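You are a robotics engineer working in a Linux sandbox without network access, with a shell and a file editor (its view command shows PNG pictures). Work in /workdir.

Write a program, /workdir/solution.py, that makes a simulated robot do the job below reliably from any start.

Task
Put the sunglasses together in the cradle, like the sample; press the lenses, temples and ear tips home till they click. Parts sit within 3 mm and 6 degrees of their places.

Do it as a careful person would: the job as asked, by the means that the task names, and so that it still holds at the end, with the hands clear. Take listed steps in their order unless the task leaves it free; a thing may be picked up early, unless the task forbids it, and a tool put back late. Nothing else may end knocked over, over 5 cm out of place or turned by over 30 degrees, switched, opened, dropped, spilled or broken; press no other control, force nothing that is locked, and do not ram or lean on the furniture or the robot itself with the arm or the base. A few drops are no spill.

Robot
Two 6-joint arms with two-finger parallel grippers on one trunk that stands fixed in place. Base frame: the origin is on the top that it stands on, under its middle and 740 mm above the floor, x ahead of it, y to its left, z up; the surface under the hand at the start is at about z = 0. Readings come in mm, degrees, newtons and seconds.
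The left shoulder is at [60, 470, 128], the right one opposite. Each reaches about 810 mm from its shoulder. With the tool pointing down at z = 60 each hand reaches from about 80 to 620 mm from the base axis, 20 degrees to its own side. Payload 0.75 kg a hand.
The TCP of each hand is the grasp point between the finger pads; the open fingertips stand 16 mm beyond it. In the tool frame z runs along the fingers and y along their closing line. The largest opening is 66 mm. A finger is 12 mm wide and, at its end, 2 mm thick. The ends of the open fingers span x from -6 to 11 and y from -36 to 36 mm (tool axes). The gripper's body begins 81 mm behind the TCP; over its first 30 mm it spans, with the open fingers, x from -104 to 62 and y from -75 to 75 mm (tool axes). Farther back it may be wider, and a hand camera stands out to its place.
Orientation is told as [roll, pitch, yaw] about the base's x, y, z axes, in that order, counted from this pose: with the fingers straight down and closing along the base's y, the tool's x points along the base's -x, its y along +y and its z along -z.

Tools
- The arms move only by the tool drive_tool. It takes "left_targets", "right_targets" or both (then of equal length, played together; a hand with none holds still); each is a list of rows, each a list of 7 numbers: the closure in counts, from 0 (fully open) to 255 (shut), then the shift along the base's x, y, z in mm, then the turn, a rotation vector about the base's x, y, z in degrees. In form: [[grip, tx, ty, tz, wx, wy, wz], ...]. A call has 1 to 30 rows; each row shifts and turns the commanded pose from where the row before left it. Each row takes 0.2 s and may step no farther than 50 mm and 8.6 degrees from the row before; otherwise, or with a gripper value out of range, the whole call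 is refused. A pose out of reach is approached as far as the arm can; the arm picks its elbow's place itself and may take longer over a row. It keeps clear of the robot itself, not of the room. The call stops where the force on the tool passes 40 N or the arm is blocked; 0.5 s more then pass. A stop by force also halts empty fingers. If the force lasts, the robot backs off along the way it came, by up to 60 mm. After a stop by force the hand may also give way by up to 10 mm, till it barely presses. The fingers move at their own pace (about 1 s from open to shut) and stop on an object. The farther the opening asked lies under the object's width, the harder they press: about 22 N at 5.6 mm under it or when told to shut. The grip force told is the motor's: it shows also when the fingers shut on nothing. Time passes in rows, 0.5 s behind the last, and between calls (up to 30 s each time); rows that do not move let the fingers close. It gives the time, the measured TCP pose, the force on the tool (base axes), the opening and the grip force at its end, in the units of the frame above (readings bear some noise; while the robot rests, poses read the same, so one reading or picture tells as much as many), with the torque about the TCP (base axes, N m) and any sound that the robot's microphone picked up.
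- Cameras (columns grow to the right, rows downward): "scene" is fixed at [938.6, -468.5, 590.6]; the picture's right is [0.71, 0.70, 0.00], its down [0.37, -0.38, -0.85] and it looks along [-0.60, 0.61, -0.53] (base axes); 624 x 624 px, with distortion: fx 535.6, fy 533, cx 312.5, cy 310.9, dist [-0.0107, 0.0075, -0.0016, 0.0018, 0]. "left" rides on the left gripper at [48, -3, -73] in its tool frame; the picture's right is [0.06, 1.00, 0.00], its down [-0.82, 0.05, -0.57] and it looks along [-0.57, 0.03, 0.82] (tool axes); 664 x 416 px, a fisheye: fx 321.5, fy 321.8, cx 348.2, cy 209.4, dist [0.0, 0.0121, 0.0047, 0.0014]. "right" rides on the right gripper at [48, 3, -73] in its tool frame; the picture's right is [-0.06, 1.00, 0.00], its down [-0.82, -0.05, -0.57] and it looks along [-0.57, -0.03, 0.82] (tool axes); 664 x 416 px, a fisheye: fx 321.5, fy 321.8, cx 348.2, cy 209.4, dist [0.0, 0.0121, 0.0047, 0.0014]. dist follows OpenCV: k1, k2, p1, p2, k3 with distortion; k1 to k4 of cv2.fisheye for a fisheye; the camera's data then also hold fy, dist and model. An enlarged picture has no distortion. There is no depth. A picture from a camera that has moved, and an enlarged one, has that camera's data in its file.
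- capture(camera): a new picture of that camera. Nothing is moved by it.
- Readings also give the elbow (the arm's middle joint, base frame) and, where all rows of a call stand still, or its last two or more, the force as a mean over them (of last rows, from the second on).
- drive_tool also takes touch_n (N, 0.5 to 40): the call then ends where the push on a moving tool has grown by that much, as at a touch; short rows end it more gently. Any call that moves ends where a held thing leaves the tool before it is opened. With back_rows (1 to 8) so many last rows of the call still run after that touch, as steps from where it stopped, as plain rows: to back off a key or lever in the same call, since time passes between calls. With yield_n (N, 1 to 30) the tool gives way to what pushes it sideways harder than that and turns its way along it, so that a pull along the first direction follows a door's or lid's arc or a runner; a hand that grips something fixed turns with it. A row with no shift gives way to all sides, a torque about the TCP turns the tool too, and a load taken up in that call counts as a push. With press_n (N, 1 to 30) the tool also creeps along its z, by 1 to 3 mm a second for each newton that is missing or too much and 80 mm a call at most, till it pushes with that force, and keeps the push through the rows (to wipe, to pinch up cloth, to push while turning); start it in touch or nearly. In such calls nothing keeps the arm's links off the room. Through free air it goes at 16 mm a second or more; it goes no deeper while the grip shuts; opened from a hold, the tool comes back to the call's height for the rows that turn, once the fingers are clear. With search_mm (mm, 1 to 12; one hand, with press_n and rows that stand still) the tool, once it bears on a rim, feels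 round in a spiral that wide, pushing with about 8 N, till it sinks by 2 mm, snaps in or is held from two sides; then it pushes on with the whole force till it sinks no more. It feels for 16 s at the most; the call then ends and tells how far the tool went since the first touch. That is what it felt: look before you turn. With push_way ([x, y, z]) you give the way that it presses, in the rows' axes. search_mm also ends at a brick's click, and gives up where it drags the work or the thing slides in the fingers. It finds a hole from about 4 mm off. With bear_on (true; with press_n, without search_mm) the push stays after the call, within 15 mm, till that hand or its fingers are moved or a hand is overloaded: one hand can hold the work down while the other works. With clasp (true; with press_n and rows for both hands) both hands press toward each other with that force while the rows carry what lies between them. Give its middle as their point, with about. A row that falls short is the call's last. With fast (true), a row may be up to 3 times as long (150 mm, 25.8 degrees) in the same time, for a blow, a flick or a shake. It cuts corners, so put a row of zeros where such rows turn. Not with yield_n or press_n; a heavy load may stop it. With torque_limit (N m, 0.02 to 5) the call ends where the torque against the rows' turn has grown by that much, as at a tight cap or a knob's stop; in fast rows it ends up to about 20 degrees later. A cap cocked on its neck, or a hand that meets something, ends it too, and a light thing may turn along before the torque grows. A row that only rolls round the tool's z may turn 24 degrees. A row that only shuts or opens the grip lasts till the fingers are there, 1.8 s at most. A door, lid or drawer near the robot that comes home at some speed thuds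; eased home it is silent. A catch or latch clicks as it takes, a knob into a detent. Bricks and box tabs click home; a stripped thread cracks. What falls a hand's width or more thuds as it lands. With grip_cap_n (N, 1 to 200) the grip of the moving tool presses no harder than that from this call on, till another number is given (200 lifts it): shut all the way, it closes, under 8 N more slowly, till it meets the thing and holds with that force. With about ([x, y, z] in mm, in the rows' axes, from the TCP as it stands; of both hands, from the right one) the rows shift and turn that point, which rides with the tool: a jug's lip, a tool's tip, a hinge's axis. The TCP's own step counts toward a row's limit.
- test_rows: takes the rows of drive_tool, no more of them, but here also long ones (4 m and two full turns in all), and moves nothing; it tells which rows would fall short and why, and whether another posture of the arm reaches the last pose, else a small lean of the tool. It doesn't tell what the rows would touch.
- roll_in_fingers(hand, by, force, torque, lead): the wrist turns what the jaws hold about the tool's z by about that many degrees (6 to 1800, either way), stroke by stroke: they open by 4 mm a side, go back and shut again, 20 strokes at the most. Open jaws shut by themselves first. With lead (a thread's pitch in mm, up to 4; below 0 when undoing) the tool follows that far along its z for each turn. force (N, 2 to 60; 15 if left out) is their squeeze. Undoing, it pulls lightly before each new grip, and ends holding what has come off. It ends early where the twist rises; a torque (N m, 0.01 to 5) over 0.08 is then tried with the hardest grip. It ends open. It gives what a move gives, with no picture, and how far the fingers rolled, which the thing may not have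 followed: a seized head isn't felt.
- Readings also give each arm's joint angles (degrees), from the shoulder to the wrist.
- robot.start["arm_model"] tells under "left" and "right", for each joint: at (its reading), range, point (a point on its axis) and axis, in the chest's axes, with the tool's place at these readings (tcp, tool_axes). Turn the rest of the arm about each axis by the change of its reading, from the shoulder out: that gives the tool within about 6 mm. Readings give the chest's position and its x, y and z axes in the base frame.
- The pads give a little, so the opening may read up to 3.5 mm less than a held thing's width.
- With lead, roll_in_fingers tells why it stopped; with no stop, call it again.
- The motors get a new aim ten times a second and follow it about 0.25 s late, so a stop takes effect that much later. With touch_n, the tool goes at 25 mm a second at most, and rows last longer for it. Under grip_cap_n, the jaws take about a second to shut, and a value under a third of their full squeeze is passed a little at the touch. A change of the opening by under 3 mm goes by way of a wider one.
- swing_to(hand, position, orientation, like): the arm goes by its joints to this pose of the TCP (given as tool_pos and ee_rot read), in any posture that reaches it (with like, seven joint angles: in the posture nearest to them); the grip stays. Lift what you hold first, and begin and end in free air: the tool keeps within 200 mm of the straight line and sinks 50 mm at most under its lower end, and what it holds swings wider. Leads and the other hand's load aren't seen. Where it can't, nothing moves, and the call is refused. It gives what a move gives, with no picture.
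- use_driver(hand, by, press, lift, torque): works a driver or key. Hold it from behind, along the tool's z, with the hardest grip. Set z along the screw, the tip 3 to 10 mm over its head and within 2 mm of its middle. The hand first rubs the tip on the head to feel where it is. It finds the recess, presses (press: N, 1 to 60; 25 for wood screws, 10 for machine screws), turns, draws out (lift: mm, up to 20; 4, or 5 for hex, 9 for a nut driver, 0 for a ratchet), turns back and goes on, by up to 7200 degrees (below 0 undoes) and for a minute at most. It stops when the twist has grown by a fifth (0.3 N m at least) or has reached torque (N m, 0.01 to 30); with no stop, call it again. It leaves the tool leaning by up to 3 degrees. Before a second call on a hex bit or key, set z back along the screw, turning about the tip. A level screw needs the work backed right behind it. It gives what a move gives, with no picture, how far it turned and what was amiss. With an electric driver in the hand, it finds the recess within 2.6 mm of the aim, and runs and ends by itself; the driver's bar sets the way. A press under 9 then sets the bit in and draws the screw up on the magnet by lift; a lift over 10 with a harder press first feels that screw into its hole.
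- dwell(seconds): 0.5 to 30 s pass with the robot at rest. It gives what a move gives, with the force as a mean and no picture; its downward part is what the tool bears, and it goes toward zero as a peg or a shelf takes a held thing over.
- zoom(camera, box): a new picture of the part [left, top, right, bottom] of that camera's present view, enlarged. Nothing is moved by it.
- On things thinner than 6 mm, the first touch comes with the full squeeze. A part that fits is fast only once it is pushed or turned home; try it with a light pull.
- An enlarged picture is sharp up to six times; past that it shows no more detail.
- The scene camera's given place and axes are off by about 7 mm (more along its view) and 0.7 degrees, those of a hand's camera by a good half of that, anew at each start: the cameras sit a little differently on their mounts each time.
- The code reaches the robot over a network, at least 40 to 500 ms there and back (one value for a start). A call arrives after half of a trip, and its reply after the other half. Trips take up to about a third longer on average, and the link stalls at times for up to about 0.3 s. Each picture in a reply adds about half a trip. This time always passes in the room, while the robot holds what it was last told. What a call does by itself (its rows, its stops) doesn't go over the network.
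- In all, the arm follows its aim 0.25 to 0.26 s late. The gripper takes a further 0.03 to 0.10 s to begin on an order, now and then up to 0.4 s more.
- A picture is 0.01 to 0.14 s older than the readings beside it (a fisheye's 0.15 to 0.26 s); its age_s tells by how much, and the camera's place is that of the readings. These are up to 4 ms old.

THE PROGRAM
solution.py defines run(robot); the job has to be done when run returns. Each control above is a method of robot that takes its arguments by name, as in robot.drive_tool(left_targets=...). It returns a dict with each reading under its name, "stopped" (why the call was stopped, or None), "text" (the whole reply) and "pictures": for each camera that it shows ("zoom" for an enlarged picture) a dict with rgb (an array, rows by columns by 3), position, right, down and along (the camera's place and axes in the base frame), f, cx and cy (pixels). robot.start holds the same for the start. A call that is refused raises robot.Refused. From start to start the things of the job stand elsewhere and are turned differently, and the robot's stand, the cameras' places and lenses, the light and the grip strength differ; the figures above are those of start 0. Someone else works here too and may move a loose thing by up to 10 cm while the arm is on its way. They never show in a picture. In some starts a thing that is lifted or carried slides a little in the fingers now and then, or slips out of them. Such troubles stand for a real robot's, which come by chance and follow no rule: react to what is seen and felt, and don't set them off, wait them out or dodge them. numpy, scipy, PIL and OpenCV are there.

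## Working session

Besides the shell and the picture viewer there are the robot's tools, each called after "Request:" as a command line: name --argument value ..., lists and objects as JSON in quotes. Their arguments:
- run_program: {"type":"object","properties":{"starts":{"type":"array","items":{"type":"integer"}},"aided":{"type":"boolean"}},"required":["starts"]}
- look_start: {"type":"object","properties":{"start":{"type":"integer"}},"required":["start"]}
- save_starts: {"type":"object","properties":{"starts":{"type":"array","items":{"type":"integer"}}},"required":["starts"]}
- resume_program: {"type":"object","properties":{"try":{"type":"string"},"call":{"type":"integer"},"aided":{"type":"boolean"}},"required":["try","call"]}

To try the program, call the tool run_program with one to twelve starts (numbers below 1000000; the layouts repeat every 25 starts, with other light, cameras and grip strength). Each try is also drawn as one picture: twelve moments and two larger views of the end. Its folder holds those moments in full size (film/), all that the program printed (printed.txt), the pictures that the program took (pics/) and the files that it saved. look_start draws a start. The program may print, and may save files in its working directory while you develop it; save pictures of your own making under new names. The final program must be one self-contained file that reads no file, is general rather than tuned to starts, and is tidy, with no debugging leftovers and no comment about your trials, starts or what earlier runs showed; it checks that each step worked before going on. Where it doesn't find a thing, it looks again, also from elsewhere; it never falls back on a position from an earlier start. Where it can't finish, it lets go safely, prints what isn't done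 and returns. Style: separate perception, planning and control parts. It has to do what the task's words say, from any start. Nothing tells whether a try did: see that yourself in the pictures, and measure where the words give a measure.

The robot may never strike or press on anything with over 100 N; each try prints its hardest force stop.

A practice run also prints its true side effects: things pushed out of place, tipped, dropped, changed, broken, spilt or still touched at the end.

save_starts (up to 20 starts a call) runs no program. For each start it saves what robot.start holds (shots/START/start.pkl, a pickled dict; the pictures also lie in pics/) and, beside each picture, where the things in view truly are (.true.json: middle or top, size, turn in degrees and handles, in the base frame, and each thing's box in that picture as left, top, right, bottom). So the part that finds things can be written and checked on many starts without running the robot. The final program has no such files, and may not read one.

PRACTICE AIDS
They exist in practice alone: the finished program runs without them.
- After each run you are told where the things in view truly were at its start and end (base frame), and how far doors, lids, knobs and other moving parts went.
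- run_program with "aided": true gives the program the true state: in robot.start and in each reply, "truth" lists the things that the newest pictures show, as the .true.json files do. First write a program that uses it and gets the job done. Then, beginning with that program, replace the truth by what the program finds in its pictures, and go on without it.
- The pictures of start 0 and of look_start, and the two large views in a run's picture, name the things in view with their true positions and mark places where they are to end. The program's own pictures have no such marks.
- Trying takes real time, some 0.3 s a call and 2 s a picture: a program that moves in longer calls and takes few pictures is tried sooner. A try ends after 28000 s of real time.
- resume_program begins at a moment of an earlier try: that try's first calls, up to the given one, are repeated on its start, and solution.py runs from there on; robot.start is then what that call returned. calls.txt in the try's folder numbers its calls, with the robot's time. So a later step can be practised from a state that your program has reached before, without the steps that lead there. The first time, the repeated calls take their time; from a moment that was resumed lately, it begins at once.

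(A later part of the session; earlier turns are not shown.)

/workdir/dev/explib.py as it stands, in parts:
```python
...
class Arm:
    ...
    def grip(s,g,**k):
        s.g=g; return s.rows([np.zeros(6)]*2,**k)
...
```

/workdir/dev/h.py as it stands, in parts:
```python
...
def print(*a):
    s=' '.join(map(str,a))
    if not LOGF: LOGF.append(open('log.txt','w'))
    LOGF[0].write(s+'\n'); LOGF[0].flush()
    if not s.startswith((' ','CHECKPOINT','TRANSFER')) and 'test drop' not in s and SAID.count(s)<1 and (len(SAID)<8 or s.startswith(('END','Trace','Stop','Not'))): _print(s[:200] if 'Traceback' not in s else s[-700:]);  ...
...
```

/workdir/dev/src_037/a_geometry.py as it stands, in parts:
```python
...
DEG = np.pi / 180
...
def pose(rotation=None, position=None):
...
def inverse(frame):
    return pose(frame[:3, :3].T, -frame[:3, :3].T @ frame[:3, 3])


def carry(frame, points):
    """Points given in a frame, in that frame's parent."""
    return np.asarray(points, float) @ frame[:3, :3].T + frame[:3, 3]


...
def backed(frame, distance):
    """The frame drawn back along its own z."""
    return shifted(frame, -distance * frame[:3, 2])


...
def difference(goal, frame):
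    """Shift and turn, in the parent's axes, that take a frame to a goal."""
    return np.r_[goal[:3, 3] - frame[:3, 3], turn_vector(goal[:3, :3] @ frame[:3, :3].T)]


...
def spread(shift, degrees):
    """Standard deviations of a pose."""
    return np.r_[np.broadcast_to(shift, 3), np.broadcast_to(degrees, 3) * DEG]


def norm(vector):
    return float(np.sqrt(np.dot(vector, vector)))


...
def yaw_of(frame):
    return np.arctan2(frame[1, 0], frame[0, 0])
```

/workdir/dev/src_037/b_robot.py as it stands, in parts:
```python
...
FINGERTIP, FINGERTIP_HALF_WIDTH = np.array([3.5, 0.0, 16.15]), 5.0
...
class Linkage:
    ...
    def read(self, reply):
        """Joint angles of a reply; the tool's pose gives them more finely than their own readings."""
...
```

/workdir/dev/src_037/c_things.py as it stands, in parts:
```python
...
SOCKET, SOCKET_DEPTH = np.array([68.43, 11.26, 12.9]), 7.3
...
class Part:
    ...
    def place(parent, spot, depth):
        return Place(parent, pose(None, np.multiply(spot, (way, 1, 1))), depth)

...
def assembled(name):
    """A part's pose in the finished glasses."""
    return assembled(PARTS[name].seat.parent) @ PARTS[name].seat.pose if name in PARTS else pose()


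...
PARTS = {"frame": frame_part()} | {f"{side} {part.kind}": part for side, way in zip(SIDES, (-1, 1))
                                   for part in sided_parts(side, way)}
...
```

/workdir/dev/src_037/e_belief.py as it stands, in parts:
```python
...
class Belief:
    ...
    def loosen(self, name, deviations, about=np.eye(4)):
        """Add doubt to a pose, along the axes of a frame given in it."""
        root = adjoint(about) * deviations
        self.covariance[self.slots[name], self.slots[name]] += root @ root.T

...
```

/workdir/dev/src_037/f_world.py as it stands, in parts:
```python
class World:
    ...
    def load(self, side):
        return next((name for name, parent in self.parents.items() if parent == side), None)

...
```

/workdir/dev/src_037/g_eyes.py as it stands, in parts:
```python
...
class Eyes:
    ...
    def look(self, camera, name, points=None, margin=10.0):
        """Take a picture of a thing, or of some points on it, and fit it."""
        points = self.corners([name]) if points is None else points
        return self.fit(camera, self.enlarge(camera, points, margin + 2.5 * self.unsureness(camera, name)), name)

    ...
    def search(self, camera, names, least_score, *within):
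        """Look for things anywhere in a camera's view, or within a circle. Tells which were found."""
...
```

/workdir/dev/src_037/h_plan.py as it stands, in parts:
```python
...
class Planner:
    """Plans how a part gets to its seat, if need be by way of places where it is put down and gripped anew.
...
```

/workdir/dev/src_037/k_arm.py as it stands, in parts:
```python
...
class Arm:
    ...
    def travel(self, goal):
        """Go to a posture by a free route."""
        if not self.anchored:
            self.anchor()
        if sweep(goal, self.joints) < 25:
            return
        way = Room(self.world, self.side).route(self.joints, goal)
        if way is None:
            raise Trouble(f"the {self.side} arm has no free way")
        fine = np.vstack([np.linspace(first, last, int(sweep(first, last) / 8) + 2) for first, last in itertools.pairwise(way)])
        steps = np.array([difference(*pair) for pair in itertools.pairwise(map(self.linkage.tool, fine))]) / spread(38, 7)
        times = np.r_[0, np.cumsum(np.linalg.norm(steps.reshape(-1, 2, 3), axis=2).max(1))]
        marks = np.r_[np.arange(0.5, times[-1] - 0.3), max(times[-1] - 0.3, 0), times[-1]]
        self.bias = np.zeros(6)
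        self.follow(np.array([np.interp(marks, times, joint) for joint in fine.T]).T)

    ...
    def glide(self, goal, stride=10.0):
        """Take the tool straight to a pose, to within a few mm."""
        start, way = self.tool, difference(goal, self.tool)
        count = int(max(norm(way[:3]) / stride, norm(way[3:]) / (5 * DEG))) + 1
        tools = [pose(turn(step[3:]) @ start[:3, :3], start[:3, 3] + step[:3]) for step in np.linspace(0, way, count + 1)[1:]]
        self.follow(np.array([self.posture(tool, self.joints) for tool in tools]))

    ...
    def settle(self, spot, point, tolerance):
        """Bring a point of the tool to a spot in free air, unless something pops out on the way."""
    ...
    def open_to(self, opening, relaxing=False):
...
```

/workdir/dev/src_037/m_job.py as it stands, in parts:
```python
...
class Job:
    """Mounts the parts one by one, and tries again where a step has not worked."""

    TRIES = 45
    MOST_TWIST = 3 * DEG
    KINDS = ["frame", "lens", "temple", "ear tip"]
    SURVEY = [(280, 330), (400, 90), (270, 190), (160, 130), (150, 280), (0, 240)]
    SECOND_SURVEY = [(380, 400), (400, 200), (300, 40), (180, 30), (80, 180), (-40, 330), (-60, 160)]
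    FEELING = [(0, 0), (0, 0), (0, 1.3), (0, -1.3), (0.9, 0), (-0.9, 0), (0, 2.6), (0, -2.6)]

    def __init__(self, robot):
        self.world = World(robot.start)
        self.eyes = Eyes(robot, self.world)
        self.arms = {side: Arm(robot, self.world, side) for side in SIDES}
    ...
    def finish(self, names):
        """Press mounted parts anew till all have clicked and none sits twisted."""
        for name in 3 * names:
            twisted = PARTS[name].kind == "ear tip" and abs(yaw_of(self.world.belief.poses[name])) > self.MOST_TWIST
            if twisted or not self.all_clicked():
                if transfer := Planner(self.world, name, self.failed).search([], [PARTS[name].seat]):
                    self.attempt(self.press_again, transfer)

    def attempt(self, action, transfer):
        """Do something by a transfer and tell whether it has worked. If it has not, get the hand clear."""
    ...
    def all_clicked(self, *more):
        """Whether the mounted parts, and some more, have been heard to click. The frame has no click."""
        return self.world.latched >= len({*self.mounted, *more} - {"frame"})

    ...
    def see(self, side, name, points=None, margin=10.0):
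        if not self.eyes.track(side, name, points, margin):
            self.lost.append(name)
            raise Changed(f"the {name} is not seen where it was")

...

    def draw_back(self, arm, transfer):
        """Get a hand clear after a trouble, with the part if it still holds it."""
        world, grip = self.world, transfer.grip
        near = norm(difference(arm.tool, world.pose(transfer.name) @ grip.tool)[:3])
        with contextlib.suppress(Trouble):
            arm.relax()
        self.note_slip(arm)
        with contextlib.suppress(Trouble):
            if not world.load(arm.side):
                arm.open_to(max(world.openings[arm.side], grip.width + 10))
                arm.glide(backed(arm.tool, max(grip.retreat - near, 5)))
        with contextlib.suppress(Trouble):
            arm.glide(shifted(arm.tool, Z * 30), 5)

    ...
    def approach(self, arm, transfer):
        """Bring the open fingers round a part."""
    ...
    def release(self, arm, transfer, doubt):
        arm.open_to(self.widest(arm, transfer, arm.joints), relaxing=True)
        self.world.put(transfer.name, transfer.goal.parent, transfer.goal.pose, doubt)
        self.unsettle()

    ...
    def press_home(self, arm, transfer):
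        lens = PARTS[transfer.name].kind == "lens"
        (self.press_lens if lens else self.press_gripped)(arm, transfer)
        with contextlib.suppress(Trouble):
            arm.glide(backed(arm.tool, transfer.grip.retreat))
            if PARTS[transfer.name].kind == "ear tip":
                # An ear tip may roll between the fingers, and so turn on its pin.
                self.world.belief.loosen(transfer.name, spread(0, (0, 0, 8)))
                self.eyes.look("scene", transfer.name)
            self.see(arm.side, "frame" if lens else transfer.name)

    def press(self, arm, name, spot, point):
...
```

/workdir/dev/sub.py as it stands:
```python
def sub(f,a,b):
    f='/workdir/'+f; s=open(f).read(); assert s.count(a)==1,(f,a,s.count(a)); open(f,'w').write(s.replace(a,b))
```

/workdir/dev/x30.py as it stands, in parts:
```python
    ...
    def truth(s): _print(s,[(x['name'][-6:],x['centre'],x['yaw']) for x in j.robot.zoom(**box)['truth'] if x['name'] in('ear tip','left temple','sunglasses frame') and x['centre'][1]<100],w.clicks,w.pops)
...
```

Request:
run_program --starts '[185,186,187,188,189,190,191,192,193,194,195,198]'

```text
start 185: the program ran to its end; ended at 539 s after 437 calls; force stops 0; side effects: none; picture: runs/038_start185/film.png
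truly, at the start (base frame, mm): frame cradle middle [377.0, 142.0, 11.0], turned -177.0 degrees; sunglasses frame middle [230.0, -299.0, 18.0], turned -39.0 degrees; left tinted lens middle [354.0, -194.0, 19.0], turned 98.0 degrees; right tinted lens middle [367.0, -282.0, 19.0], turned 98.0 degrees; left temple middle [262.0, 294.0, 62.0], turned 91.0 degrees; right temple middle [261.0, 373.0, 62.0], turned 91.0 degrees; ear tip middle [354.0, 294.0, 41.0], turned 91.0 degrees; ear tip middle [353.0, 374.0, 41.0], turned 91.0 degrees; job tray middle [307.0, 334.0, 14.0], turned 91.0 degrees; job tray middle [316.0, -244.0, 8.0], turned 98.0 degrees; mounted sample middle [112.0, 154.0, 90.0], turned 93.0 degrees
truly, at the end (base frame, mm): frame cradle middle [377.0, 142.0, 11.0], turned -177.0 degrees; sunglasses frame middle [378.0, 142.0, 21.0], turned -177.0 degrees; left tinted lens middle [412.0, 144.0, 19.0], turned -176.0 degrees; right tinted lens middle [343.0, 141.0, 19.0], turned -177.0 degrees; left temple middle [446.0, 135.0, 71.0], turned -177.0 degrees; right temple middle [311.0, 129.0, 71.0], turned -177.0 degrees; ear tip middle [443.0, 143.0, 134.0], turned -174.0 degrees; ear tip middle [312.0, 136.0, 134.0], turned -177.0 degrees; job tray middle [310.0, 333.0, 14.0], turned 90.0 degrees; job tray middle [316.0, -244.0, 8.0], turned 98.0 degrees; mounted sample middle [112.0, 154.0, 90.0], turned 93.0 degrees
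left lens: the left lens is not seen where it was
END mounted 7 clicks 6 pops 0 calls 437 real 759 cpu 58

start 186: the program ran to its end; ended at 400 s after 367 calls; force stops 0; side effects: none; picture: runs/038_start186/film.png
truly, at the start (base frame, mm): frame cradle middle [454.0, -22.0, 11.0], turned 146.0 degrees; sunglasses frame middle [363.0, -313.0, 19.0], turned -73.0 degrees; left tinted lens middle [432.0, -337.0, 19.0], turned 104.0 degrees; right tinted lens middle [452.0, -423.0, 19.0], turned 104.0 degrees; left temple middle [352.0, 194.0, 62.0], turned 73.0 degrees; right temple middle [375.0, 269.0, 62.0], turned 73.0 degrees; ear tip middle [440.0, 167.0, 41.0], turned 73.0 degrees; ear tip middle [463.0, 244.0, 41.0], turned 73.0 degrees; job tray middle [406.0, 219.0, 14.0], turned 73.0 degrees; mounted sample middle [158.0, 61.0, 90.0], turned 124.0 degrees; job tray middle [399.0, -391.0, 8.0], turned 104.0 degrees
truly, at the end (base frame, mm): frame cradle middle [454.0, -22.0, 11.0], turned 146.0 degrees; sunglasses frame middle [454.0, -22.0, 21.0], turned 145.0 degrees; left tinted lens middle [482.0, -42.0, 19.0], turned 143.0 degrees; right tinted lens middle [425.0, -2.0, 19.0], turned 145.0 degrees; left temple middle [503.0, -69.0, 71.0], turned 145.0 degrees; right temple middle [392.0, 8.0, 71.0], turned 146.0 degrees; ear tip middle [506.0, -62.0, 134.0], turned 146.0 degrees; ear tip middle [398.0, 13.0, 134.0], turned 145.0 degrees; job tray middle [399.0, -391.0, 8.0], turned 104.0 degrees; job tray middle [408.0, 217.0, 14.0], turned 73.0 degrees; face cloth middle [242.0, 708.0, 19.0], its own corners [[196.0, 809.0, 3.0], [189.0, 672.0, 6.0], [279.0, 580.0, 3.0], [319.0, 760.0, 4.0]], 32% lying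 open
REFUSED drive_tool row 9 steps farther than a row can; nothing moved
left temple: the left arm refused: row 9 steps farther than a row can; nothing moved
END mounted 7 clicks 7 pops 1 calls 366 real 608 cpu 27

start 187: the program ran to its end; ended at 432 s after 331 calls; force stops 0; side effects: none; picture: runs/038_start187/film.png
truly, at the start (base frame, mm): frame cradle middle [339.0, 7.0, 11.0], turned -168.0 degrees; sunglasses frame middle [135.0, -324.0, 12.0], turned -35.0 degrees; left tinted lens middle [325.0, -269.0, 19.0], turned 113.0 degrees; right tinted lens middle [360.0, -351.0, 19.0], turned 113.0 degrees; left temple middle [245.0, 214.0, 62.0], turned 77.0 degrees; right temple middle [262.0, 290.0, 62.0], turned 77.0 degrees; ear tip middle [334.0, 192.0, 41.0], turned 77.0 degrees; ear tip middle [352.0, 270.0, 41.0], turned 77.0 degrees; job tray middle [297.0, 242.0, 14.0], turned 77.0 degrees; job tray middle [301.0, -328.0, 8.0], turned 113.0 degrees; mounted sample middle [-4.0, -173.0, 90.0], turned 91.0 degrees
truly, at the end (base frame, mm): frame cradle middle [339.0, 7.0, 11.0], turned -168.0 degrees; sunglasses frame middle [339.0, 7.0, 21.0], turned -170.0 degrees; left tinted lens middle [373.0, 13.0, 19.0], turned -171.0 degrees; right tinted lens middle [305.0, 1.0, 19.0], turned -169.0 degrees; left temple middle [407.0, 8.0, 71.0], turned -170.0 degrees; right temple middle [274.0, -15.0, 71.0], turned -173.0 degrees; ear tip middle [404.0, 15.0, 134.0], turned -170.0 degrees; ear tip middle [275.0, -8.0, 134.0], turned -170.0 degrees; job tray middle [301.0, -328.0, 8.0], turned 113.0 degrees; job tray middle [299.0, 240.0, 14.0], turned 77.0 degrees
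END mounted 7 clicks 6 pops 0 calls 331 real 652 cpu 31

start 188: the program ran to its end; ended at 452 s after 348 calls; force stops 0; side effects: none; picture: runs/038_start188/film.png
truly, at the start (base frame, mm): frame cradle middle [438.0, -104.0, 11.0], turned 19.0 degrees; sunglasses frame middle [242.0, -322.0, 7.0], turned 63.0 degrees; left tinted lens middle [435.0, -282.0, 19.0], turned 83.0 degrees; right tinted lens middle [424.0, -370.0, 19.0], turned 83.0 degrees; left temple middle [373.0, 244.0, 62.0], turned 92.0 degrees; right temple middle [370.0, 323.0, 62.0], turned 92.0 degrees; ear tip middle [465.0, 247.0, 41.0], turned 92.0 degrees; ear tip middle [462.0, 327.0, 41.0], turned 92.0 degrees; job tray middle [416.0, 285.0, 14.0], turned 92.0 degrees; mounted sample middle [149.0, 100.0, 90.0], turned 84.0 degrees; job tray middle [385.0, -320.0, 8.0], turned 83.0 degrees
truly, at the end (base frame, mm): frame cradle middle [438.0, -104.0, 11.0], turned 19.0 degrees; sunglasses frame middle [438.0, -103.0, 21.0], turned 17.0 degrees; left tinted lens middle [405.0, -114.0, 19.0], turned 17.0 degrees; right tinted lens middle [471.0, -93.0, 19.0], turned 17.0 degrees; left temple middle [370.0, -114.0, 71.0], turned 18.0 degrees; right temple middle [500.0, -74.0, 71.0], turned 19.0 degrees; ear tip middle [375.0, -120.0, 134.0], turned 17.0 degrees; ear tip middle [500.0, -82.0, 134.0], turned 18.0 degrees; job tray middle [385.0, -320.0, 8.0], turned 83.0 degrees; job tray middle [418.0, 283.0, 14.0], turned 92.0 degrees
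END mounted 7 clicks 7 pops 1 calls 348 real 650 cpu 21

start 189: the program ran to its end; ended at 342 s after 312 calls; force stops 0; side effects: none; picture: runs/038_start189/film.png
truly, at the start (base frame, mm): frame cradle middle [301.0, -90.0, 11.0], turned 29.0 degrees; sunglasses frame middle [326.0, -455.0, 16.0], turned 95.0 degrees; left tinted lens middle [372.0, -307.0, 19.0], turned 95.0 degrees; right tinted lens middle [379.0, -395.0, 19.0], turned 95.0 degrees; left temple middle [328.0, 156.0, 62.0], turned 111.0 degrees; right temple middle [299.0, 229.0, 62.0], turned 111.0 degrees; ear tip middle [414.0, 188.0, 41.0], turned 111.0 degrees; ear tip middle [384.0, 263.0, 41.0], turned 111.0 degrees; job tray middle [355.0, 208.0, 14.0], turned 111.0 degrees; mounted sample middle [79.0, -184.0, 90.0], turned 110.0 degrees; job tray middle [331.0, -355.0, 8.0], turned 95.0 degrees
truly, at the end (base frame, mm): frame cradle middle [301.0, -90.0, 11.0], turned 29.0 degrees; sunglasses frame middle [302.0, -90.0, 21.0], turned 29.0 degrees; left tinted lens middle [271.0, -107.0, 19.0], turned 29.0 degrees; right tinted lens middle [332.0, -73.0, 19.0], turned 29.0 degrees; left temple middle [237.0, -114.0, 71.0], turned 29.0 degrees; right temple middle [356.0, -48.0, 71.0], turned 29.0 degrees; ear tip middle [243.0, -119.0, 134.0], turned 29.0 degrees; ear tip middle [358.0, -56.0, 135.0], turned 30.0 degrees; job tray middle [331.0, -355.0, 8.0], turned 95.0 degrees; job tray middle [358.0, 208.0, 14.0], turned 111.0 degrees; face cloth middle [192.0, 708.0, 19.0], its own corners [[146.0, 809.0, 3.0], [139.0, 672.0, 6.0], [229.0, 580.0, 3.0], [269.0, 760.0, 4.0]], 32% lying open; mounted sample middle [79.0, -184.0, 90.0],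 turned 110.0 degrees
END mounted 7 clicks 6 pops 0 calls 312 real 511 cpu 24

start 190: the program ran to its end; ended at 401 s after 318 calls; force stops 0; side effects: none; picture: runs/038_start190/film.png
truly, at the start (base frame, mm): frame cradle middle [289.0, -26.0, 11.0], turned -13.0 degrees; sunglasses frame middle [304.0, -230.0, 19.0], turned -124.0 degrees; left tinted lens middle [383.0, -272.0, 19.0], turned 55.0 degrees; right tinted lens middle [333.0, -345.0, 19.0], turned 55.0 degrees; left temple middle [315.0, 276.0, 62.0], turned 53.0 degrees; right temple middle [362.0, 339.0, 62.0], turned 53.0 degrees; ear tip middle [388.0, 220.0, 41.0], turned 53.0 degrees; ear tip middle [436.0, 284.0, 41.0], turned 53.0 degrees; job tray middle [375.0, 281.0, 14.0], turned 53.0 degrees; job tray middle [321.0, -283.0, 8.0], turned 55.0 degrees; mounted sample middle [112.0, 37.0, 90.0], turned 88.0 degrees
truly, at the end (base frame, mm): frame cradle middle [289.0, -26.0, 11.0], turned -13.0 degrees; sunglasses frame middle [289.0, -26.0, 21.0], turned -10.0 degrees; left tinted lens middle [255.0, -20.0, 19.0], turned -10.0 degrees; right tinted lens middle [324.0, -32.0, 19.0], turned -10.0 degrees; left temple middle [225.0, -4.0, 71.0], turned -11.0 degrees; right temple middle [358.0, -28.0, 71.0], turned -12.0 degrees; ear tip middle [225.0, -11.0, 134.0], turned -11.0 degrees; ear tip middle [354.0, -35.0, 134.0], turned -11.0 degrees; job tray middle [375.0, 280.0, 14.0], turned 53.0 degrees; job tray middle [321.0, -283.0, 8.0], turned 55.0 degrees
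END mounted 7 clicks 6 pops 0 calls 318 real 579 cpu 23

start 191: the program ran to its end; ended at 526 s after 395 calls; force stops 0; side effects: none; picture: runs/038_start191/film.png
truly, at the start (base frame, mm): frame cradle middle [424.0, 19.0, 11.0], turned -2.0 degrees; sunglasses frame middle [293.0, -440.0, 19.0], turned -137.0 degrees; left tinted lens middle [409.0, -316.0, 19.0], turned 86.0 degrees; right tinted lens middle [404.0, -404.0, 19.0], turned 86.0 degrees; left temple middle [284.0, 198.0, 62.0], turned 99.0 degrees; right temple middle [271.0, 275.0, 62.0], turned 99.0 degrees; ear tip middle [375.0, 212.0, 41.0], turned 99.0 degrees; ear tip middle [362.0, 291.0, 41.0], turned 99.0 degrees; job tray middle [322.0, 244.0, 14.0], turned 99.0 degrees; mounted sample middle [115.0, -198.0, 90.0], turned 127.0 degrees; job tray middle [362.0, -358.0, 8.0], turned 86.0 degrees
truly, at the end (base frame, mm): frame cradle middle [424.0, 19.0, 11.0], turned -2.0 degrees; sunglasses frame middle [423.0, 20.0, 21.0], turned -2.0 degrees; left tinted lens middle [389.0, 22.0, 19.0], turned -4.0 degrees; right tinted lens middle [458.0, 19.0, 19.0], turned -3.0 degrees; left temple middle [356.0, 33.0, 71.0], turned -1.0 degrees; right temple middle [491.0, 28.0, 71.0], turned -2.0 degrees; ear tip middle [358.0, 26.0, 134.0], turned -2.0 degrees; ear tip middle [489.0, 21.0, 134.0], turned -2.0 degrees; job tray middle [362.0, -358.0, 8.0], turned 86.0 degrees; job tray middle [322.0, 244.0, 14.0], turned 100.0 degrees; mounted sample middle [115.0, -198.0, 90.0], turned 127.0 degrees; face cloth middle [192.0, 708.0, 19.0], its own corners [[146.0, 809.0, 3.0], [139.0, 672.0, 6.0], [229.0, 580.0, 3.0], [269.0, 760.0, 4.0]], 32% lying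 open
END mounted 7 clicks 7 pops 1 calls 395 real 738 cpu 41

start 192: the program ran to its end; ended at 444 s after 388 calls; force stops 0; side effects: none; picture: runs/038_start192/film.png
truly, at the start (base frame, mm): frame cradle middle [168.0, -24.0, 11.0], turned 77.0 degrees; sunglasses frame middle [187.0, 255.0, 16.0], turned -7.0 degrees; left tinted lens middle [74.0, 212.0, 19.0], turned -85.0 degrees; right tinted lens middle [66.0, 300.0, 19.0], turned -85.0 degrees; left temple middle [119.0, -262.0, 62.0], turned -91.0 degrees; right temple middle [118.0, -340.0, 62.0], turned -91.0 degrees; ear tip middle [27.0, -260.0, 41.0], turned -91.0 degrees; ear tip middle [26.0, -340.0, 41.0], turned -91.0 degrees; job tray middle [114.0, 260.0, 8.0], turned -85.0 degrees; mounted sample middle [394.0, -99.0, 90.0], turned -71.0 degrees; job tray middle [74.0, -300.0, 14.0], turned -91.0 degrees
truly, at the end (base frame, mm): frame cradle middle [168.0, -24.0, 11.0], turned 77.0 degrees; sunglasses frame middle [168.0, -24.0, 21.0], turned 77.0 degrees; left tinted lens middle [160.0, -58.0, 19.0], turned 78.0 degrees; right tinted lens middle [176.0, 10.0, 19.0], turned 77.0 degrees; left temple middle [143.0, -87.0, 71.0], turned 77.0 degrees; right temple middle [174.0, 44.0, 71.0], turned 77.0 degrees; ear tip middle [151.0, -87.0, 134.0], turned 77.0 degrees; ear tip middle [181.0, 41.0, 135.0], turned 76.0 degrees; job tray middle [114.0, 260.0, 8.0], turned -85.0 degrees; job tray middle [73.0, -297.0, 14.0], turned -91.0 degrees; mounted sample middle [394.0, -99.0, 90.0], turned -71.0 degrees; face cloth middle [258.0, -758.0, 19.0], its own corners [[304.0, -859.0, 3.0], [311.0, -722.0, 6.0], [221.0, -630.0, 3.0], [182.0, -810.0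, 4.0]], 32% lying open; lens towel middle [439.0, -753.0, 14.0], its own corners [[399.0, -726.0, 4.0], [375.0, -671.0, 22.0], [562.0, -745.0, 1.0], [469.0, -865.0, 4.0]], 37% lying open
left ear tip: it has slid in the fingers
END mounted 7 clicks 6 pops 0 calls 388 real 659 cpu 34

start 193: the program ran to its end; ended at 436 s after 328 calls; force stops 0; side effects: none; picture: runs/038_start193/film.png
truly, at the start (base frame, mm): frame cradle middle [175.0, 41.0, 11.0], turned -35.0 degrees; sunglasses frame middle [174.0, -124.0, 13.0], turned 160.0 degrees; left tinted lens middle [132.0, -190.0, 19.0], turned 66.0 degrees; right tinted lens middle [97.0, -271.0, 19.0], turned 66.0 degrees; left temple middle [100.0, 229.0, 62.0], turned 97.0 degrees; right temple middle [90.0, 307.0, 62.0], turned 97.0 degrees; ear tip middle [191.0, 240.0, 41.0], turned 97.0 degrees; ear tip middle [181.0, 319.0, 41.0], turned 97.0 degrees; job tray middle [73.0, -213.0, 8.0], turned 66.0 degrees; job tray middle [139.0, 274.0, 14.0], turned 97.0 degrees
truly, at the end (base frame, mm): frame cradle middle [175.0, 41.0, 11.0], turned -35.0 degrees; sunglasses frame middle [176.0, 41.0, 21.0], turned -34.0 degrees; left tinted lens middle [148.0, 61.0, 19.0], turned -33.0 degrees; right tinted lens middle [205.0, 22.0, 19.0], turned -35.0 degrees; left temple middle [126.0, 88.0, 71.0], turned -34.0 degrees; right temple middle [238.0, 12.0, 71.0], turned -34.0 degrees; ear tip middle [124.0, 81.0, 135.0], turned -35.0 degrees; ear tip middle [232.0, 7.0, 134.0], turned -34.0 degrees; job tray middle [139.0, 274.0, 14.0], turned 97.0 degrees; job tray middle [73.0, -213.0, 8.0], turned 66.0 degrees
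END mounted 7 clicks 6 pops 0 calls 328 real 638 cpu 27

start 194: the program ran to its end; ended at 347 s after 321 calls; force stops 0; side effects: none; picture: runs/038_start194/film.png
truly, at the start (base frame, mm): frame cradle middle [277.0, -45.0, 11.0], turned -163.0 degrees; sunglasses frame middle [443.0, -30.0, 7.0], turned 112.0 degrees; left tinted lens middle [305.0, -211.0, 19.0], turned 96.0 degrees; right tinted lens middle [315.0, -299.0, 19.0], turned 96.0 degrees; left temple middle [346.0, 231.0, 62.0], turned 83.0 degrees; right temple middle [355.0, 309.0, 62.0], turned 83.0 degrees; ear tip middle [438.0, 220.0, 41.0], turned 83.0 degrees; ear tip middle [447.0, 299.0, 41.0], turned 83.0 degrees; job tray middle [266.0, -260.0, 8.0], turned 96.0 degrees; job tray middle [395.0, 265.0, 14.0], turned 83.0 degrees; mounted sample middle [117.0, 160.0, 90.0], turned 116.0 degrees
truly, at the end (base frame, mm): frame cradle middle [277.0, -45.0, 11.0], turned -163.0 degrees; sunglasses frame middle [278.0, -45.0, 21.0], turned -164.0 degrees; left tinted lens middle [311.0, -35.0, 19.0], turned -163.0 degrees; right tinted lens middle [244.0, -54.0, 19.0], turned -164.0 degrees; left temple middle [346.0, -36.0, 71.0], turned -163.0 degrees; right temple middle [215.0, -73.0, 71.0], turned -163.0 degrees; ear tip middle [341.0, -30.0, 135.0], turned -163.0 degrees; ear tip middle [215.0, -66.0, 135.0], turned -163.0 degrees; job tray middle [395.0, 265.0, 14.0], turned 83.0 degrees; job tray middle [266.0, -259.0, 8.0], turned 96.0 degrees; mounted sample middle [117.0, 160.0, 90.0], turned 116.0 degrees
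END mounted 7 clicks 6 pops 0 calls 321 real 519 cpu 21

start 195: the program ran to its end; ended at 382 s after 332 calls; force stops 0; side effects: none; picture: runs/038_start195/film.png
truly, at the start (base frame, mm): frame cradle middle [167.0, -23.0, 11.0], turned 146.0 degrees; sunglasses frame middle [236.0, -331.0, 12.0], turned 112.0 degrees; left tinted lens middle [109.0, -219.0, 19.0], turned 108.0 degrees; right tinted lens middle [137.0, -303.0, 19.0], turned 108.0 degrees; left temple middle [55.0, 223.0, 62.0], turned 87.0 degrees; right temple middle [60.0, 301.0, 62.0], turned 87.0 degrees; ear tip middle [147.0, 217.0, 41.0], turned 87.0 degrees; ear tip middle [152.0, 297.0, 41.0], turned 87.0 degrees; job tray middle [81.0, -275.0, 8.0], turned 108.0 degrees; job tray middle [102.0, 260.0, 14.0], turned 87.0 degrees
truly, at the end (base frame, mm): frame cradle middle [167.0, -23.0, 11.0], turned 146.0 degrees; sunglasses frame middle [167.0, -23.0, 21.0], turned 145.0 degrees; left tinted lens middle [196.0, -43.0, 19.0], turned 146.0 degrees; right tinted lens middle [139.0, -4.0, 19.0], turned 145.0 degrees; left temple middle [217.0, -71.0, 71.0], turned 146.0 degrees; right temple middle [106.0, 7.0, 71.0], turned 146.0 degrees; ear tip middle [219.0, -63.0, 134.0], turned 145.0 degrees; ear tip middle [112.0, 12.0, 134.0], turned 145.0 degrees; job tray middle [103.0, 259.0, 14.0], turned 86.0 degrees; job tray middle [81.0, -275.0, 8.0], turned 108.0 degrees
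END mounted 7 clicks 6 pops 0 calls 332 real 577 cpu 29

start 198: the program ran to its end; ended at 528 s after 430 calls; force stops 0; side effects: none; picture: runs/038_start198/film.png
truly, at the start (base frame, mm): frame cradle middle [159.0, -26.0, 11.0], turned -55.0 degrees; sunglasses frame middle [-37.0, 142.0, 7.0], turned -8.0 degrees; left tinted lens middle [42.0, 234.0, 19.0], turned -88.0 degrees; right tinted lens middle [39.0, 322.0, 19.0], turned -88.0 degrees; left temple middle [110.0, -263.0, 62.0], turned -96.0 degrees; right temple middle [102.0, -341.0, 62.0], turned -96.0 degrees; ear tip middle [19.0, -252.0, 41.0], turned -96.0 degrees; ear tip middle [10.0, -332.0, 41.0], turned -96.0 degrees; mounted sample middle [387.0, -33.0, 90.0], turned -68.0 degrees; job tray middle [61.0, -297.0, 14.0], turned -96.0 degrees; job tray middle [86.0, 280.0, 8.0], turned -88.0 degrees
truly, at the end (base frame, mm): frame cradle middle [159.0, -26.0, 11.0], turned -55.0 degrees; sunglasses frame middle [159.0, -25.0, 21.0], turned -57.0 degrees; left tinted lens middle [140.0, 4.0, 19.0], turned -57.0 degrees; right tinted lens middle [179.0, -54.0, 19.0], turned -56.0 degrees; left temple middle [131.0, 37.0, 71.0], turned -55.0 degrees; right temple middle [205.0, -76.0, 71.0], turned -56.0 degrees; ear tip middle [126.0, 32.0, 134.0], turned -56.0 degrees; ear tip middle [198.0, -78.0, 134.0], turned -56.0 degrees; job tray middle [86.0, 280.0, 8.0], turned -88.0 degrees; job tray middle [60.0, -294.0, 14.0], turned -97.0 degrees; face cloth middle [258.0, -758.0, 19.0], its own corners [[304.0, -859.0, 3.0], [311.0, -722.0, 6.0], [221.0, -630.0, 3.0], [182.0, -810.0, 4.0]], 32% lying open; lens towel middle [439.0, -753.0, 14.0],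 its own corners [[399.0, -726.0, 4.0], [375.0, -671.0, 22.0], [562.0, -745.0, 1.0], [469.0, -865.0, 4.0]], 37% lying open
right ear tip: the right arm falls short
END mounted 7 clicks 6 pops 0 calls 430 real 764 cpu 54
```

```bash
cd /workdir; cat > dev/fy.py <<'E'
exec(open('/workdir/dev/lib2.py').read())
for d in sorted(sum((glob.glob('/workdir/runs/'+a) for a in sys.argv[1:]),[])):
    L=pickle.load(open(d+'/log.pkl','rb')); out={}
    for S in L['studies']:
        s=S['state']
        if s['parents'].get('frame')=='cradle':
            k=sum(s['parents'].get(n)==p.seat.parent for n,p in PARTS.items()); P=s['poses']['frame']; out[k]=f'{P[0,3]:+.1f},{P[1,3]:+.1f},{yaw_of(P)/DEG:+.1f}'
    E=[norm((carry(P,SOCKET*(w,1,1))-SOCKET*(w,1,1))[:2]) for w in (-1,1)]
    print(d[-3:],' | '.join(out.values()),f' ends {E[0]:.1f} {E[1]:.1f}')
E
python3 dev/fy.py '038*' '035_start16[368]' 037_start184; cat start0/pics/000_scene.true.json 2>/dev/null | head -c 1500; python3 - <<'E'
import pickle
T=pickle.load(open('/workdir/shots/0/truth.pkl','rb'))
for t in T:
    if 'size' not in t: print(t)
E
```

```text
163 +0.6,+0.7,-0.1 | +0.3,-0.9,-0.0 | +0.6,-0.9,+0.0 | -0.3,-0.6,+0.4 | -0.2,+0.2,+1.2 | -0.2,+0.1,+1.7 | -0.1,-0.0,+1.7  ends 2.1 2.1
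166 -0.3,+0.1,+0.3 | -0.4,+0.9,-0.3 | +0.8,-0.4,+0.9 | +0.5,+0.2,+1.6 | +0.6,+0.3,+1.6 | +0.8,+0.2,+1.7 | +0.5,+0.1,+1.8  ends 2.0 2.3
168 +0.4,-0.8,+0.2 | -0.2,-1.1,+0.0 | +0.1,-0.3,+1.8 | -0.0,-0.2,+2.1 | +0.8,-0.1,+2.1 | +0.3,-0.3,+2.0 | +0.3,-0.2,+1.9  ends 2.6 2.1
184 +0.7,-0.0,+0.3 | +0.0,-1.0,+0.5 | +0.0,+0.2,+1.4 | +0.6,+0.2,+1.2 | +0.5,+0.2,+1.4 | +0.5,+0.2,+1.5 | +0.3,+0.2,+1.4  ends 1.5 1.9
185 -0.2,+1.1,+0.8 | -0.3,-1.0,+0.0 | -0.3,-0.6,-0.7 | -0.7,+0.1,-0.4 | -0.0,-0.2,+0.2 | -0.4,-0.4,-0.0 | -0.3,-0.5,-0.2  ends 0.4 0.8
186 -0.7,-1.0,-0.1 | -0.8,-1.1,+0.0 | +0.0,-0.6,-1.0 | +0.3,-0.3,-0.8 | +0.3,-0.4,-0.9 | +0.3,-0.4,-1.0 | +0.4,-0.5,-0.9  ends 0.8 1.6
187 +0.0,-0.6,-0.2 | +0.0,-0.6,-0.6 | -0.2,-0.8,-1.1 | -0.5,-0.8,-0.9 | +0.1,-0.7,-1.1 | -0.2,-0.6,-1.1 | +0.2,-0.9,-1.4  ends 1.0 2.6
188 +0.3,-0.7,-0.1 | +0.5,-1.2,-0.0 | +0.3,-1.2,-0.0 | +0.1,-0.2,-1.7 | -0.1,-0.3,-1.9 | +0.0,+0.1,-1.3 | +0.0,+0.1,-1.3  ends 1.7 1.4
189 -0.1,-0.1,-0.3 | -0.1,-1.1,-0.1 | +0.0,-0.8,+0.2 | +0.4,-0.4,+0.8 | +0.2,-0.2,+0.5 | +0.3,-0.0,+0.4 | +0.3,+0.1,+0.6  ends 0.6 0.9
190 -0.5,-0.1,+0.4 | -0.5,-1.1,+0.3 | -0.5,+0.8,+0.1 | -0.3,+0.1,+1.8 | -0.2,+0.1,+1.9 | -0.1,+0.1,+1.9 | -0.1,+0.1,+1.9  ends 2.2 2.4
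191 +0.4,+0.3,-0.3 | +0.0,-0.3,+1.8 | -0.5,-0.2,+1.1 | -0.2,+0.3,+1.2 | -0.8,+0.5,+0.0 | -0.7,+0.6,+0.0 | -0.7,+0.6,+0.0  ends 0.9 1.0
192 -0.8,-0.1,+0.2 | -0.6,-0.5,-0.6 | -0.6,-0.8,-0.2 | +0.0,-0.5,-0.1 | +0.2,-0.5,-0.0 | -0.1,-0.3,+0.2 | +0.0,-0.3,+0.2  ends 0.6 0.2
193 -0.1,-0.6,+0.1 | -0.6,-1.1,+0.0 | -0.7,+0.7,+0.6 | +0.3,+0.6,+0.5 | +0.5,+0.5,+0.6 | +0.1,+0.5,+0.7 | +0.0,+0.5,+0.7  ends 0.4 1.3
194 -0.3,+0.4,-0.0 | -0.2,-0.1,-0.5 | -0.4,-0.7,-0.8 | -0.4,-0.4,-1.3 | -0.4,-0.1,-1.8 | -0.5,-0.1,-1.3 | -0.3,+0.0,-1.3  ends 1.6 1.6
195 -0.3,+0.7,+0.3 | -0.5,-0.6,+0.0 | -0.4,-1.0,-0.1 | +0.1,-0.3,-1.3 | -0.1,-0.3,-1.5 | -0.0,-0.4,-1.2 | -0.4,-0.1,-1.0  ends 1.1 1.3
198 +0.4,-0.2,-0.3 | +0.5,-1.0,-0.2 | +0.0,+0.3,+0.5 | -0.0,+0.3,+0.6 | +0.0,+0.7,+0.2 | +0.4,+0.7,-0.6 | +0.1,+0.9,-0.7  ends 1.7 0.3
```

View /workdir/start0/pics/000_scene.png

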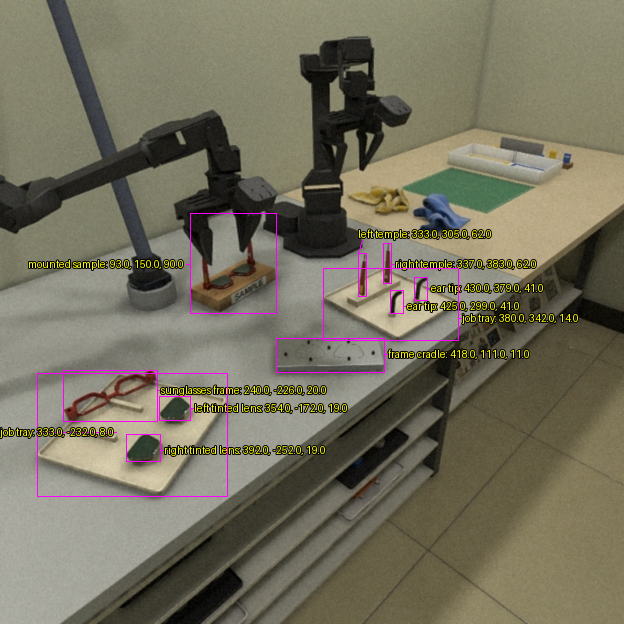

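```bash
cd /workdir; ls runs/038_start190/film; python3 - <<'E'
import pickle
T=pickle.load(open('/workdir/shots/15/truth.pkl','rb'))
for t in T[:3]: print(t)
E
```

```text
00_0s.png
01_20s.png
02_39s.png
03_68s.png
04_93s.png
05_117s.png
06_144s.png
07_180s.png
08_224s.png
09_279s.png
10_327s.png
11_401s.png
{'name': 'frame cradle', 'centre': [289.0, -26.0, 11.0], 'size': [190.0, 84.0, 21.0], 'yaw': -13.0, 'tilt': 0, 'foot_top_z': [0.0, 21.0], 'box': [50, -147, 231, 109]}
{'name': 'sunglasses frame', 'centre': [304.0, -230.0, 19.0], 'size': [150.0, 46.0, 13.0], 'yaw': -124.0, 'tilt': 15, 'foot_top_z': [6.0, 32.0], 'box': [-18, -32, 77, 95]}
{'name': 'left tinted lens', 'centre': [383.0, -272.0, 19.0], 'size': [49.0, 38.0, 5.0], 'yaw': 55.0, 'tilt': 0, 'foot_top_z': [16.0, 21.0], 'box': [-13, 66, 24, 118]}
```

```bash
cd /workdir; for s in 190 188 195; do awk '/TRANSFER .* temple .* frame move/{p=1} /TRANSFER .* ear/{p=0} p' runs/038_start$s/log.txt | grep "TRANSFER\|lower\|press\|heard" | cut -c1-100; done
```

```text
TRANSFER right temple left 5.5 15 2.17 frame move
   lower (0, 0) [-0.26  0.76  2.41]
  [204] EXTRA ['heard: snap'] None
   press 2 [-0.45  1.97  0.29]
TRANSFER left temple left 5.5 5 1.67 frame move
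   lower (0, 0) [ 0.23 -2.34  6.43]
   lower (0, 0) [-0.25 -0.19  4.03]
   press 2 [-0.36  0.56  1.14]
  [242] EXTRA ['heard: snap'] None
   press 4 [-0.11  0.47  0.03]
TRANSFER right temple left 5.5 45 3.12 frame move
   lower (0, 0) [ 0.39 -0.84  6.97]
   lower (0, 0) [ 0.23 -1.02  1.81]
  [230] EXTRA ['heard: snap'] None
   press 2 [ 0.45 -0.52  0.14]
TRANSFER left temple left 5.5 35 2.44 frame move
   lower (0, 0) [-0.33  0.76  1.91]
  [265] EXTRA ['heard: snap'] None
   press 2 [-0.29  0.75 -0.05]
TRANSFER right temple left 5.5 10 2.42 frame move
   lower (0, 0) [0.29 1.01 2.29]
  [215] EXTRA ['heard: snap'] None
   press 2 [0.35 1.11 0.49]
TRANSFER left temple left 5.5 10 1.92 frame move
   lower (0, 0) [ 0.06 -1.48  7.76]
   lower (0, 0) [0.26 0.07 2.73]
  [252] EXTRA ['heard: snap'] None
   press 2 [ 0.06 -0.01  1.62]
   press 4 [ 0.18 -0.21  1.51]
   press 7 [ 0.24 -0.2   1.41]
```

```bash
cd /workdir; python3 - <<'E'
import sys; sys.path.insert(0,'dev')
from sub import sub
f='src/m_job.py'
sub(f,'''        """Press mounted parts anew till all have clicked and none sits twisted."""
        for name in 3 * names:
            twisted = PARTS[name].kind == "ear tip" and abs(yaw_of(self.world.belief.poses[name])) > self.MOST_TWIST
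            if twisted or not self.all_clicked():
                if transfer := Planner(self.world, name, self.failed).search([], [PARTS[name].seat]):
                    self.attempt(self.press_again, transfer)
''','''        """Grip mounted parts of one kind anew till all have clicked and none sits twisted or off its place."""
        for name in 3 * names:
            kind, offset = PARTS[name].kind, difference(self.world.pose(name), self.world.pose("cradle") @ assembled(name))
            twisted = kind == "ear tip" and abs(yaw_of(self.world.belief.poses[name])) > self.MOST_TWIST
            aside = kind == "temple" and len(names) == 2 and norm(offset[:2]) > self.MOST_OFFSET
            action = self.press_again if twisted or not self.all_clicked() else self.centre if aside else None
            if action and (transfer := Planner(self.world, name, self.failed).search([], [PARTS[name].seat])):
                self.attempt(action, transfer)
''')
sub(f,'    MOST_TWIST = 3 * DEG\n','    MOST_TWIST, MOST_OFFSET = 3 * DEG, 1.6\n')
sub(f,'''    def draw_back(self, arm, transfer):''','''    def centre(self, arm, transfer):
        """Draw the frame by a temple to the middle of its play between the pegs."""
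        world, name, pinch = self.world, transfer.name, carry(transfer.grip.tool, FINGERTIP)
        self.approach(arm, transfer)
        arm.open_to(0)
        point = carry(inverse(arm.tool) @ world.pose(name), pinch) * (1, 0, 1)
        arm.settle(carry(world.pose("cradle") @ assembled(name), pinch), point, (0.7, 0.7, 2))
        self.release(arm, transfer, spread(0.3, 0.7))
        self.leave(arm, transfer)

    def draw_back(self, arm, transfer):''')
sub(f,'''        lens = PARTS[transfer.name].kind == "lens"
        (self.press_lens if lens else self.press_gripped)(arm, transfer)
        with contextlib.suppress(Trouble):
            arm.glide(backed(arm.tool, transfer.grip.retreat))
            if PARTS[transfer.name].kind == "ear tip":
                # An ear tip may roll between the fingers, and so turn on its pin.
                self.world.belief.loosen(transfer.name, spread(0, (0, 0, 8)))
                self.eyes.look("scene", transfer.name)
            self.see(arm.side, "frame" if lens else transfer.name)
''','''        (self.press_lens if PARTS[transfer.name].kind == "lens" else self.press_gripped)(arm, transfer)
        with contextlib.suppress(Trouble):
            self.leave(arm, transfer)

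    def leave(self, arm, transfer):
        """Take the open hand off a mounted part, and look at how that sits."""
        name, kind = transfer.name, PARTS[transfer.name].kind
        arm.glide(backed(arm.tool, transfer.grip.retreat))
        if kind == "temple":
            # The frame follows a gripped temple as far as the pegs let it.
            self.world.belief.loosen("frame", spread((0.5, 0.5, 0), (0, 0, 1)))
            for camera, thing in itertools.product((arm.side, "scene"), ("cradle", "frame")):
                self.eyes.look(camera, thing)
        if kind == "ear tip":
            # An ear tip may roll between the fingers, and so turn on its pin.
            self.world.belief.loosen(name, spread(0, (0, 0, 8)))
            self.eyes.look("scene", name)
        self.see(arm.side, "frame" if kind == "lens" else name)
        print('   ends', [difference(self.world.pose("frame") @ assembled(n), self.world.pose("cradle") @ assembled(n))[:2].round(1) for n in ('left temple', 'right temple')], round(yaw_of(self.world.belief.poses['frame']) / DEG, 1))  # DEV
''')
E
grep -B6 -A3 REFUSED runs/038_start186/log.txt | cut -c1-140; for s in 186 188 191; do grep -B5 -A3 "heard: pop" runs/038_start$s/log.txt | cut -c1-100; echo; done;  grep -B5 -A3 "heard: pop" runs/037_start180/log.txt | cut -c1-100
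```

```text
     settle [ 1.11 -0.02  1.62]
  [198] EXTRA ['heard: snap'] None
   press 2 [-1.62 -0.17  0.68]
  [204] r sees frame 0.95 n214 [1.09 0.46 0.31] [ 0.1 -0.1 -1. ] tr 1.62
CHECKPOINT  204 t 212.2
TRANSFER left temple left 10.8 -45 6.36 frame move
REFUSED drive_tool row 9 steps farther than a row can; nothing moved
left temple: the left arm refused: row 9 steps farther than a row can; nothing moved
CHECKPOINT  210 t 224.5
TRANSFER left temple left 10.8 -45 8.36 frame move
     settle [-0.56  1.81 -0.28]
     settle [0.34 1.3  1.07]
     settle [1.68 0.46 3.47]
     settle [-0.25  0.9   0.21]
     settle [-0.09  0.71  0.32]
  [357] EXTRA ['heard: pop'] None
   lower (0, 0) [-0.02  0.57 11.38]
  [358] EXTRA ['heard: snap'] None
   press 2 [ 1.48 -0.34  3.54]

     settle [ 0.8   1.13 -4.05]
     settle [-0.64  0.51 -3.72]
     settle [-0.3  -0.91  3.55]
     settle [-1.29  0.61 -0.02]
     settle [-1.79 -0.18  0.42]
  [337] EXTRA ['heard: pop'] None
     settle [-1.1  -2.53  6.78]
   lower (0, 0) [ 0.35  1.51 13.38]
  [339] EXTRA ['heard: snap'] None

  [345] l sees right temple 0.99 n129 [0.1  0.09 0.04] [-0.   0.1 -0. ] tr 0.24
     settle [-1.4  -1.57 -2.87]
     settle [-1.16 -1.14  0.3 ]
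     settle [-0.77 -0.03  0.12]
     settle [-0.54 -0.18  0.53]
  [349] EXTRA ['heard: pop'] None
   lower (0, 0) [-0.67  0.8  11.98]
  [350] EXTRA ['heard: snap'] None
   press 2 [ 0.02 -0.27  4.06]

     settle [ 1.17  1.3  -0.55]
     settle [1.03 0.5  0.07]
     settle [ 0.13 -0.25  0.12]
   lower (0, 0) [ 0.55  0.32 16.67]
   lower (0, 0) [ 0.92 -0.36 15.77]
  [317] EXTRA ['heard: pop'] None
   lower (0, 0) [ 1.3  -0.12 11.02]
   press 2 [1.22 0.39 6.05]
  [319] EXTRA ['heard: snap'] None
```

```bash
cd /workdir; sed -i 's|/ spread(38, 7)|/ spread(32, 6)|' src/k_arm.py; echo 'Job.MOST_OFFSET=1.0' > dev/x5.py; dev/build.sh dev/x5.py
```

```text
(no output)
```

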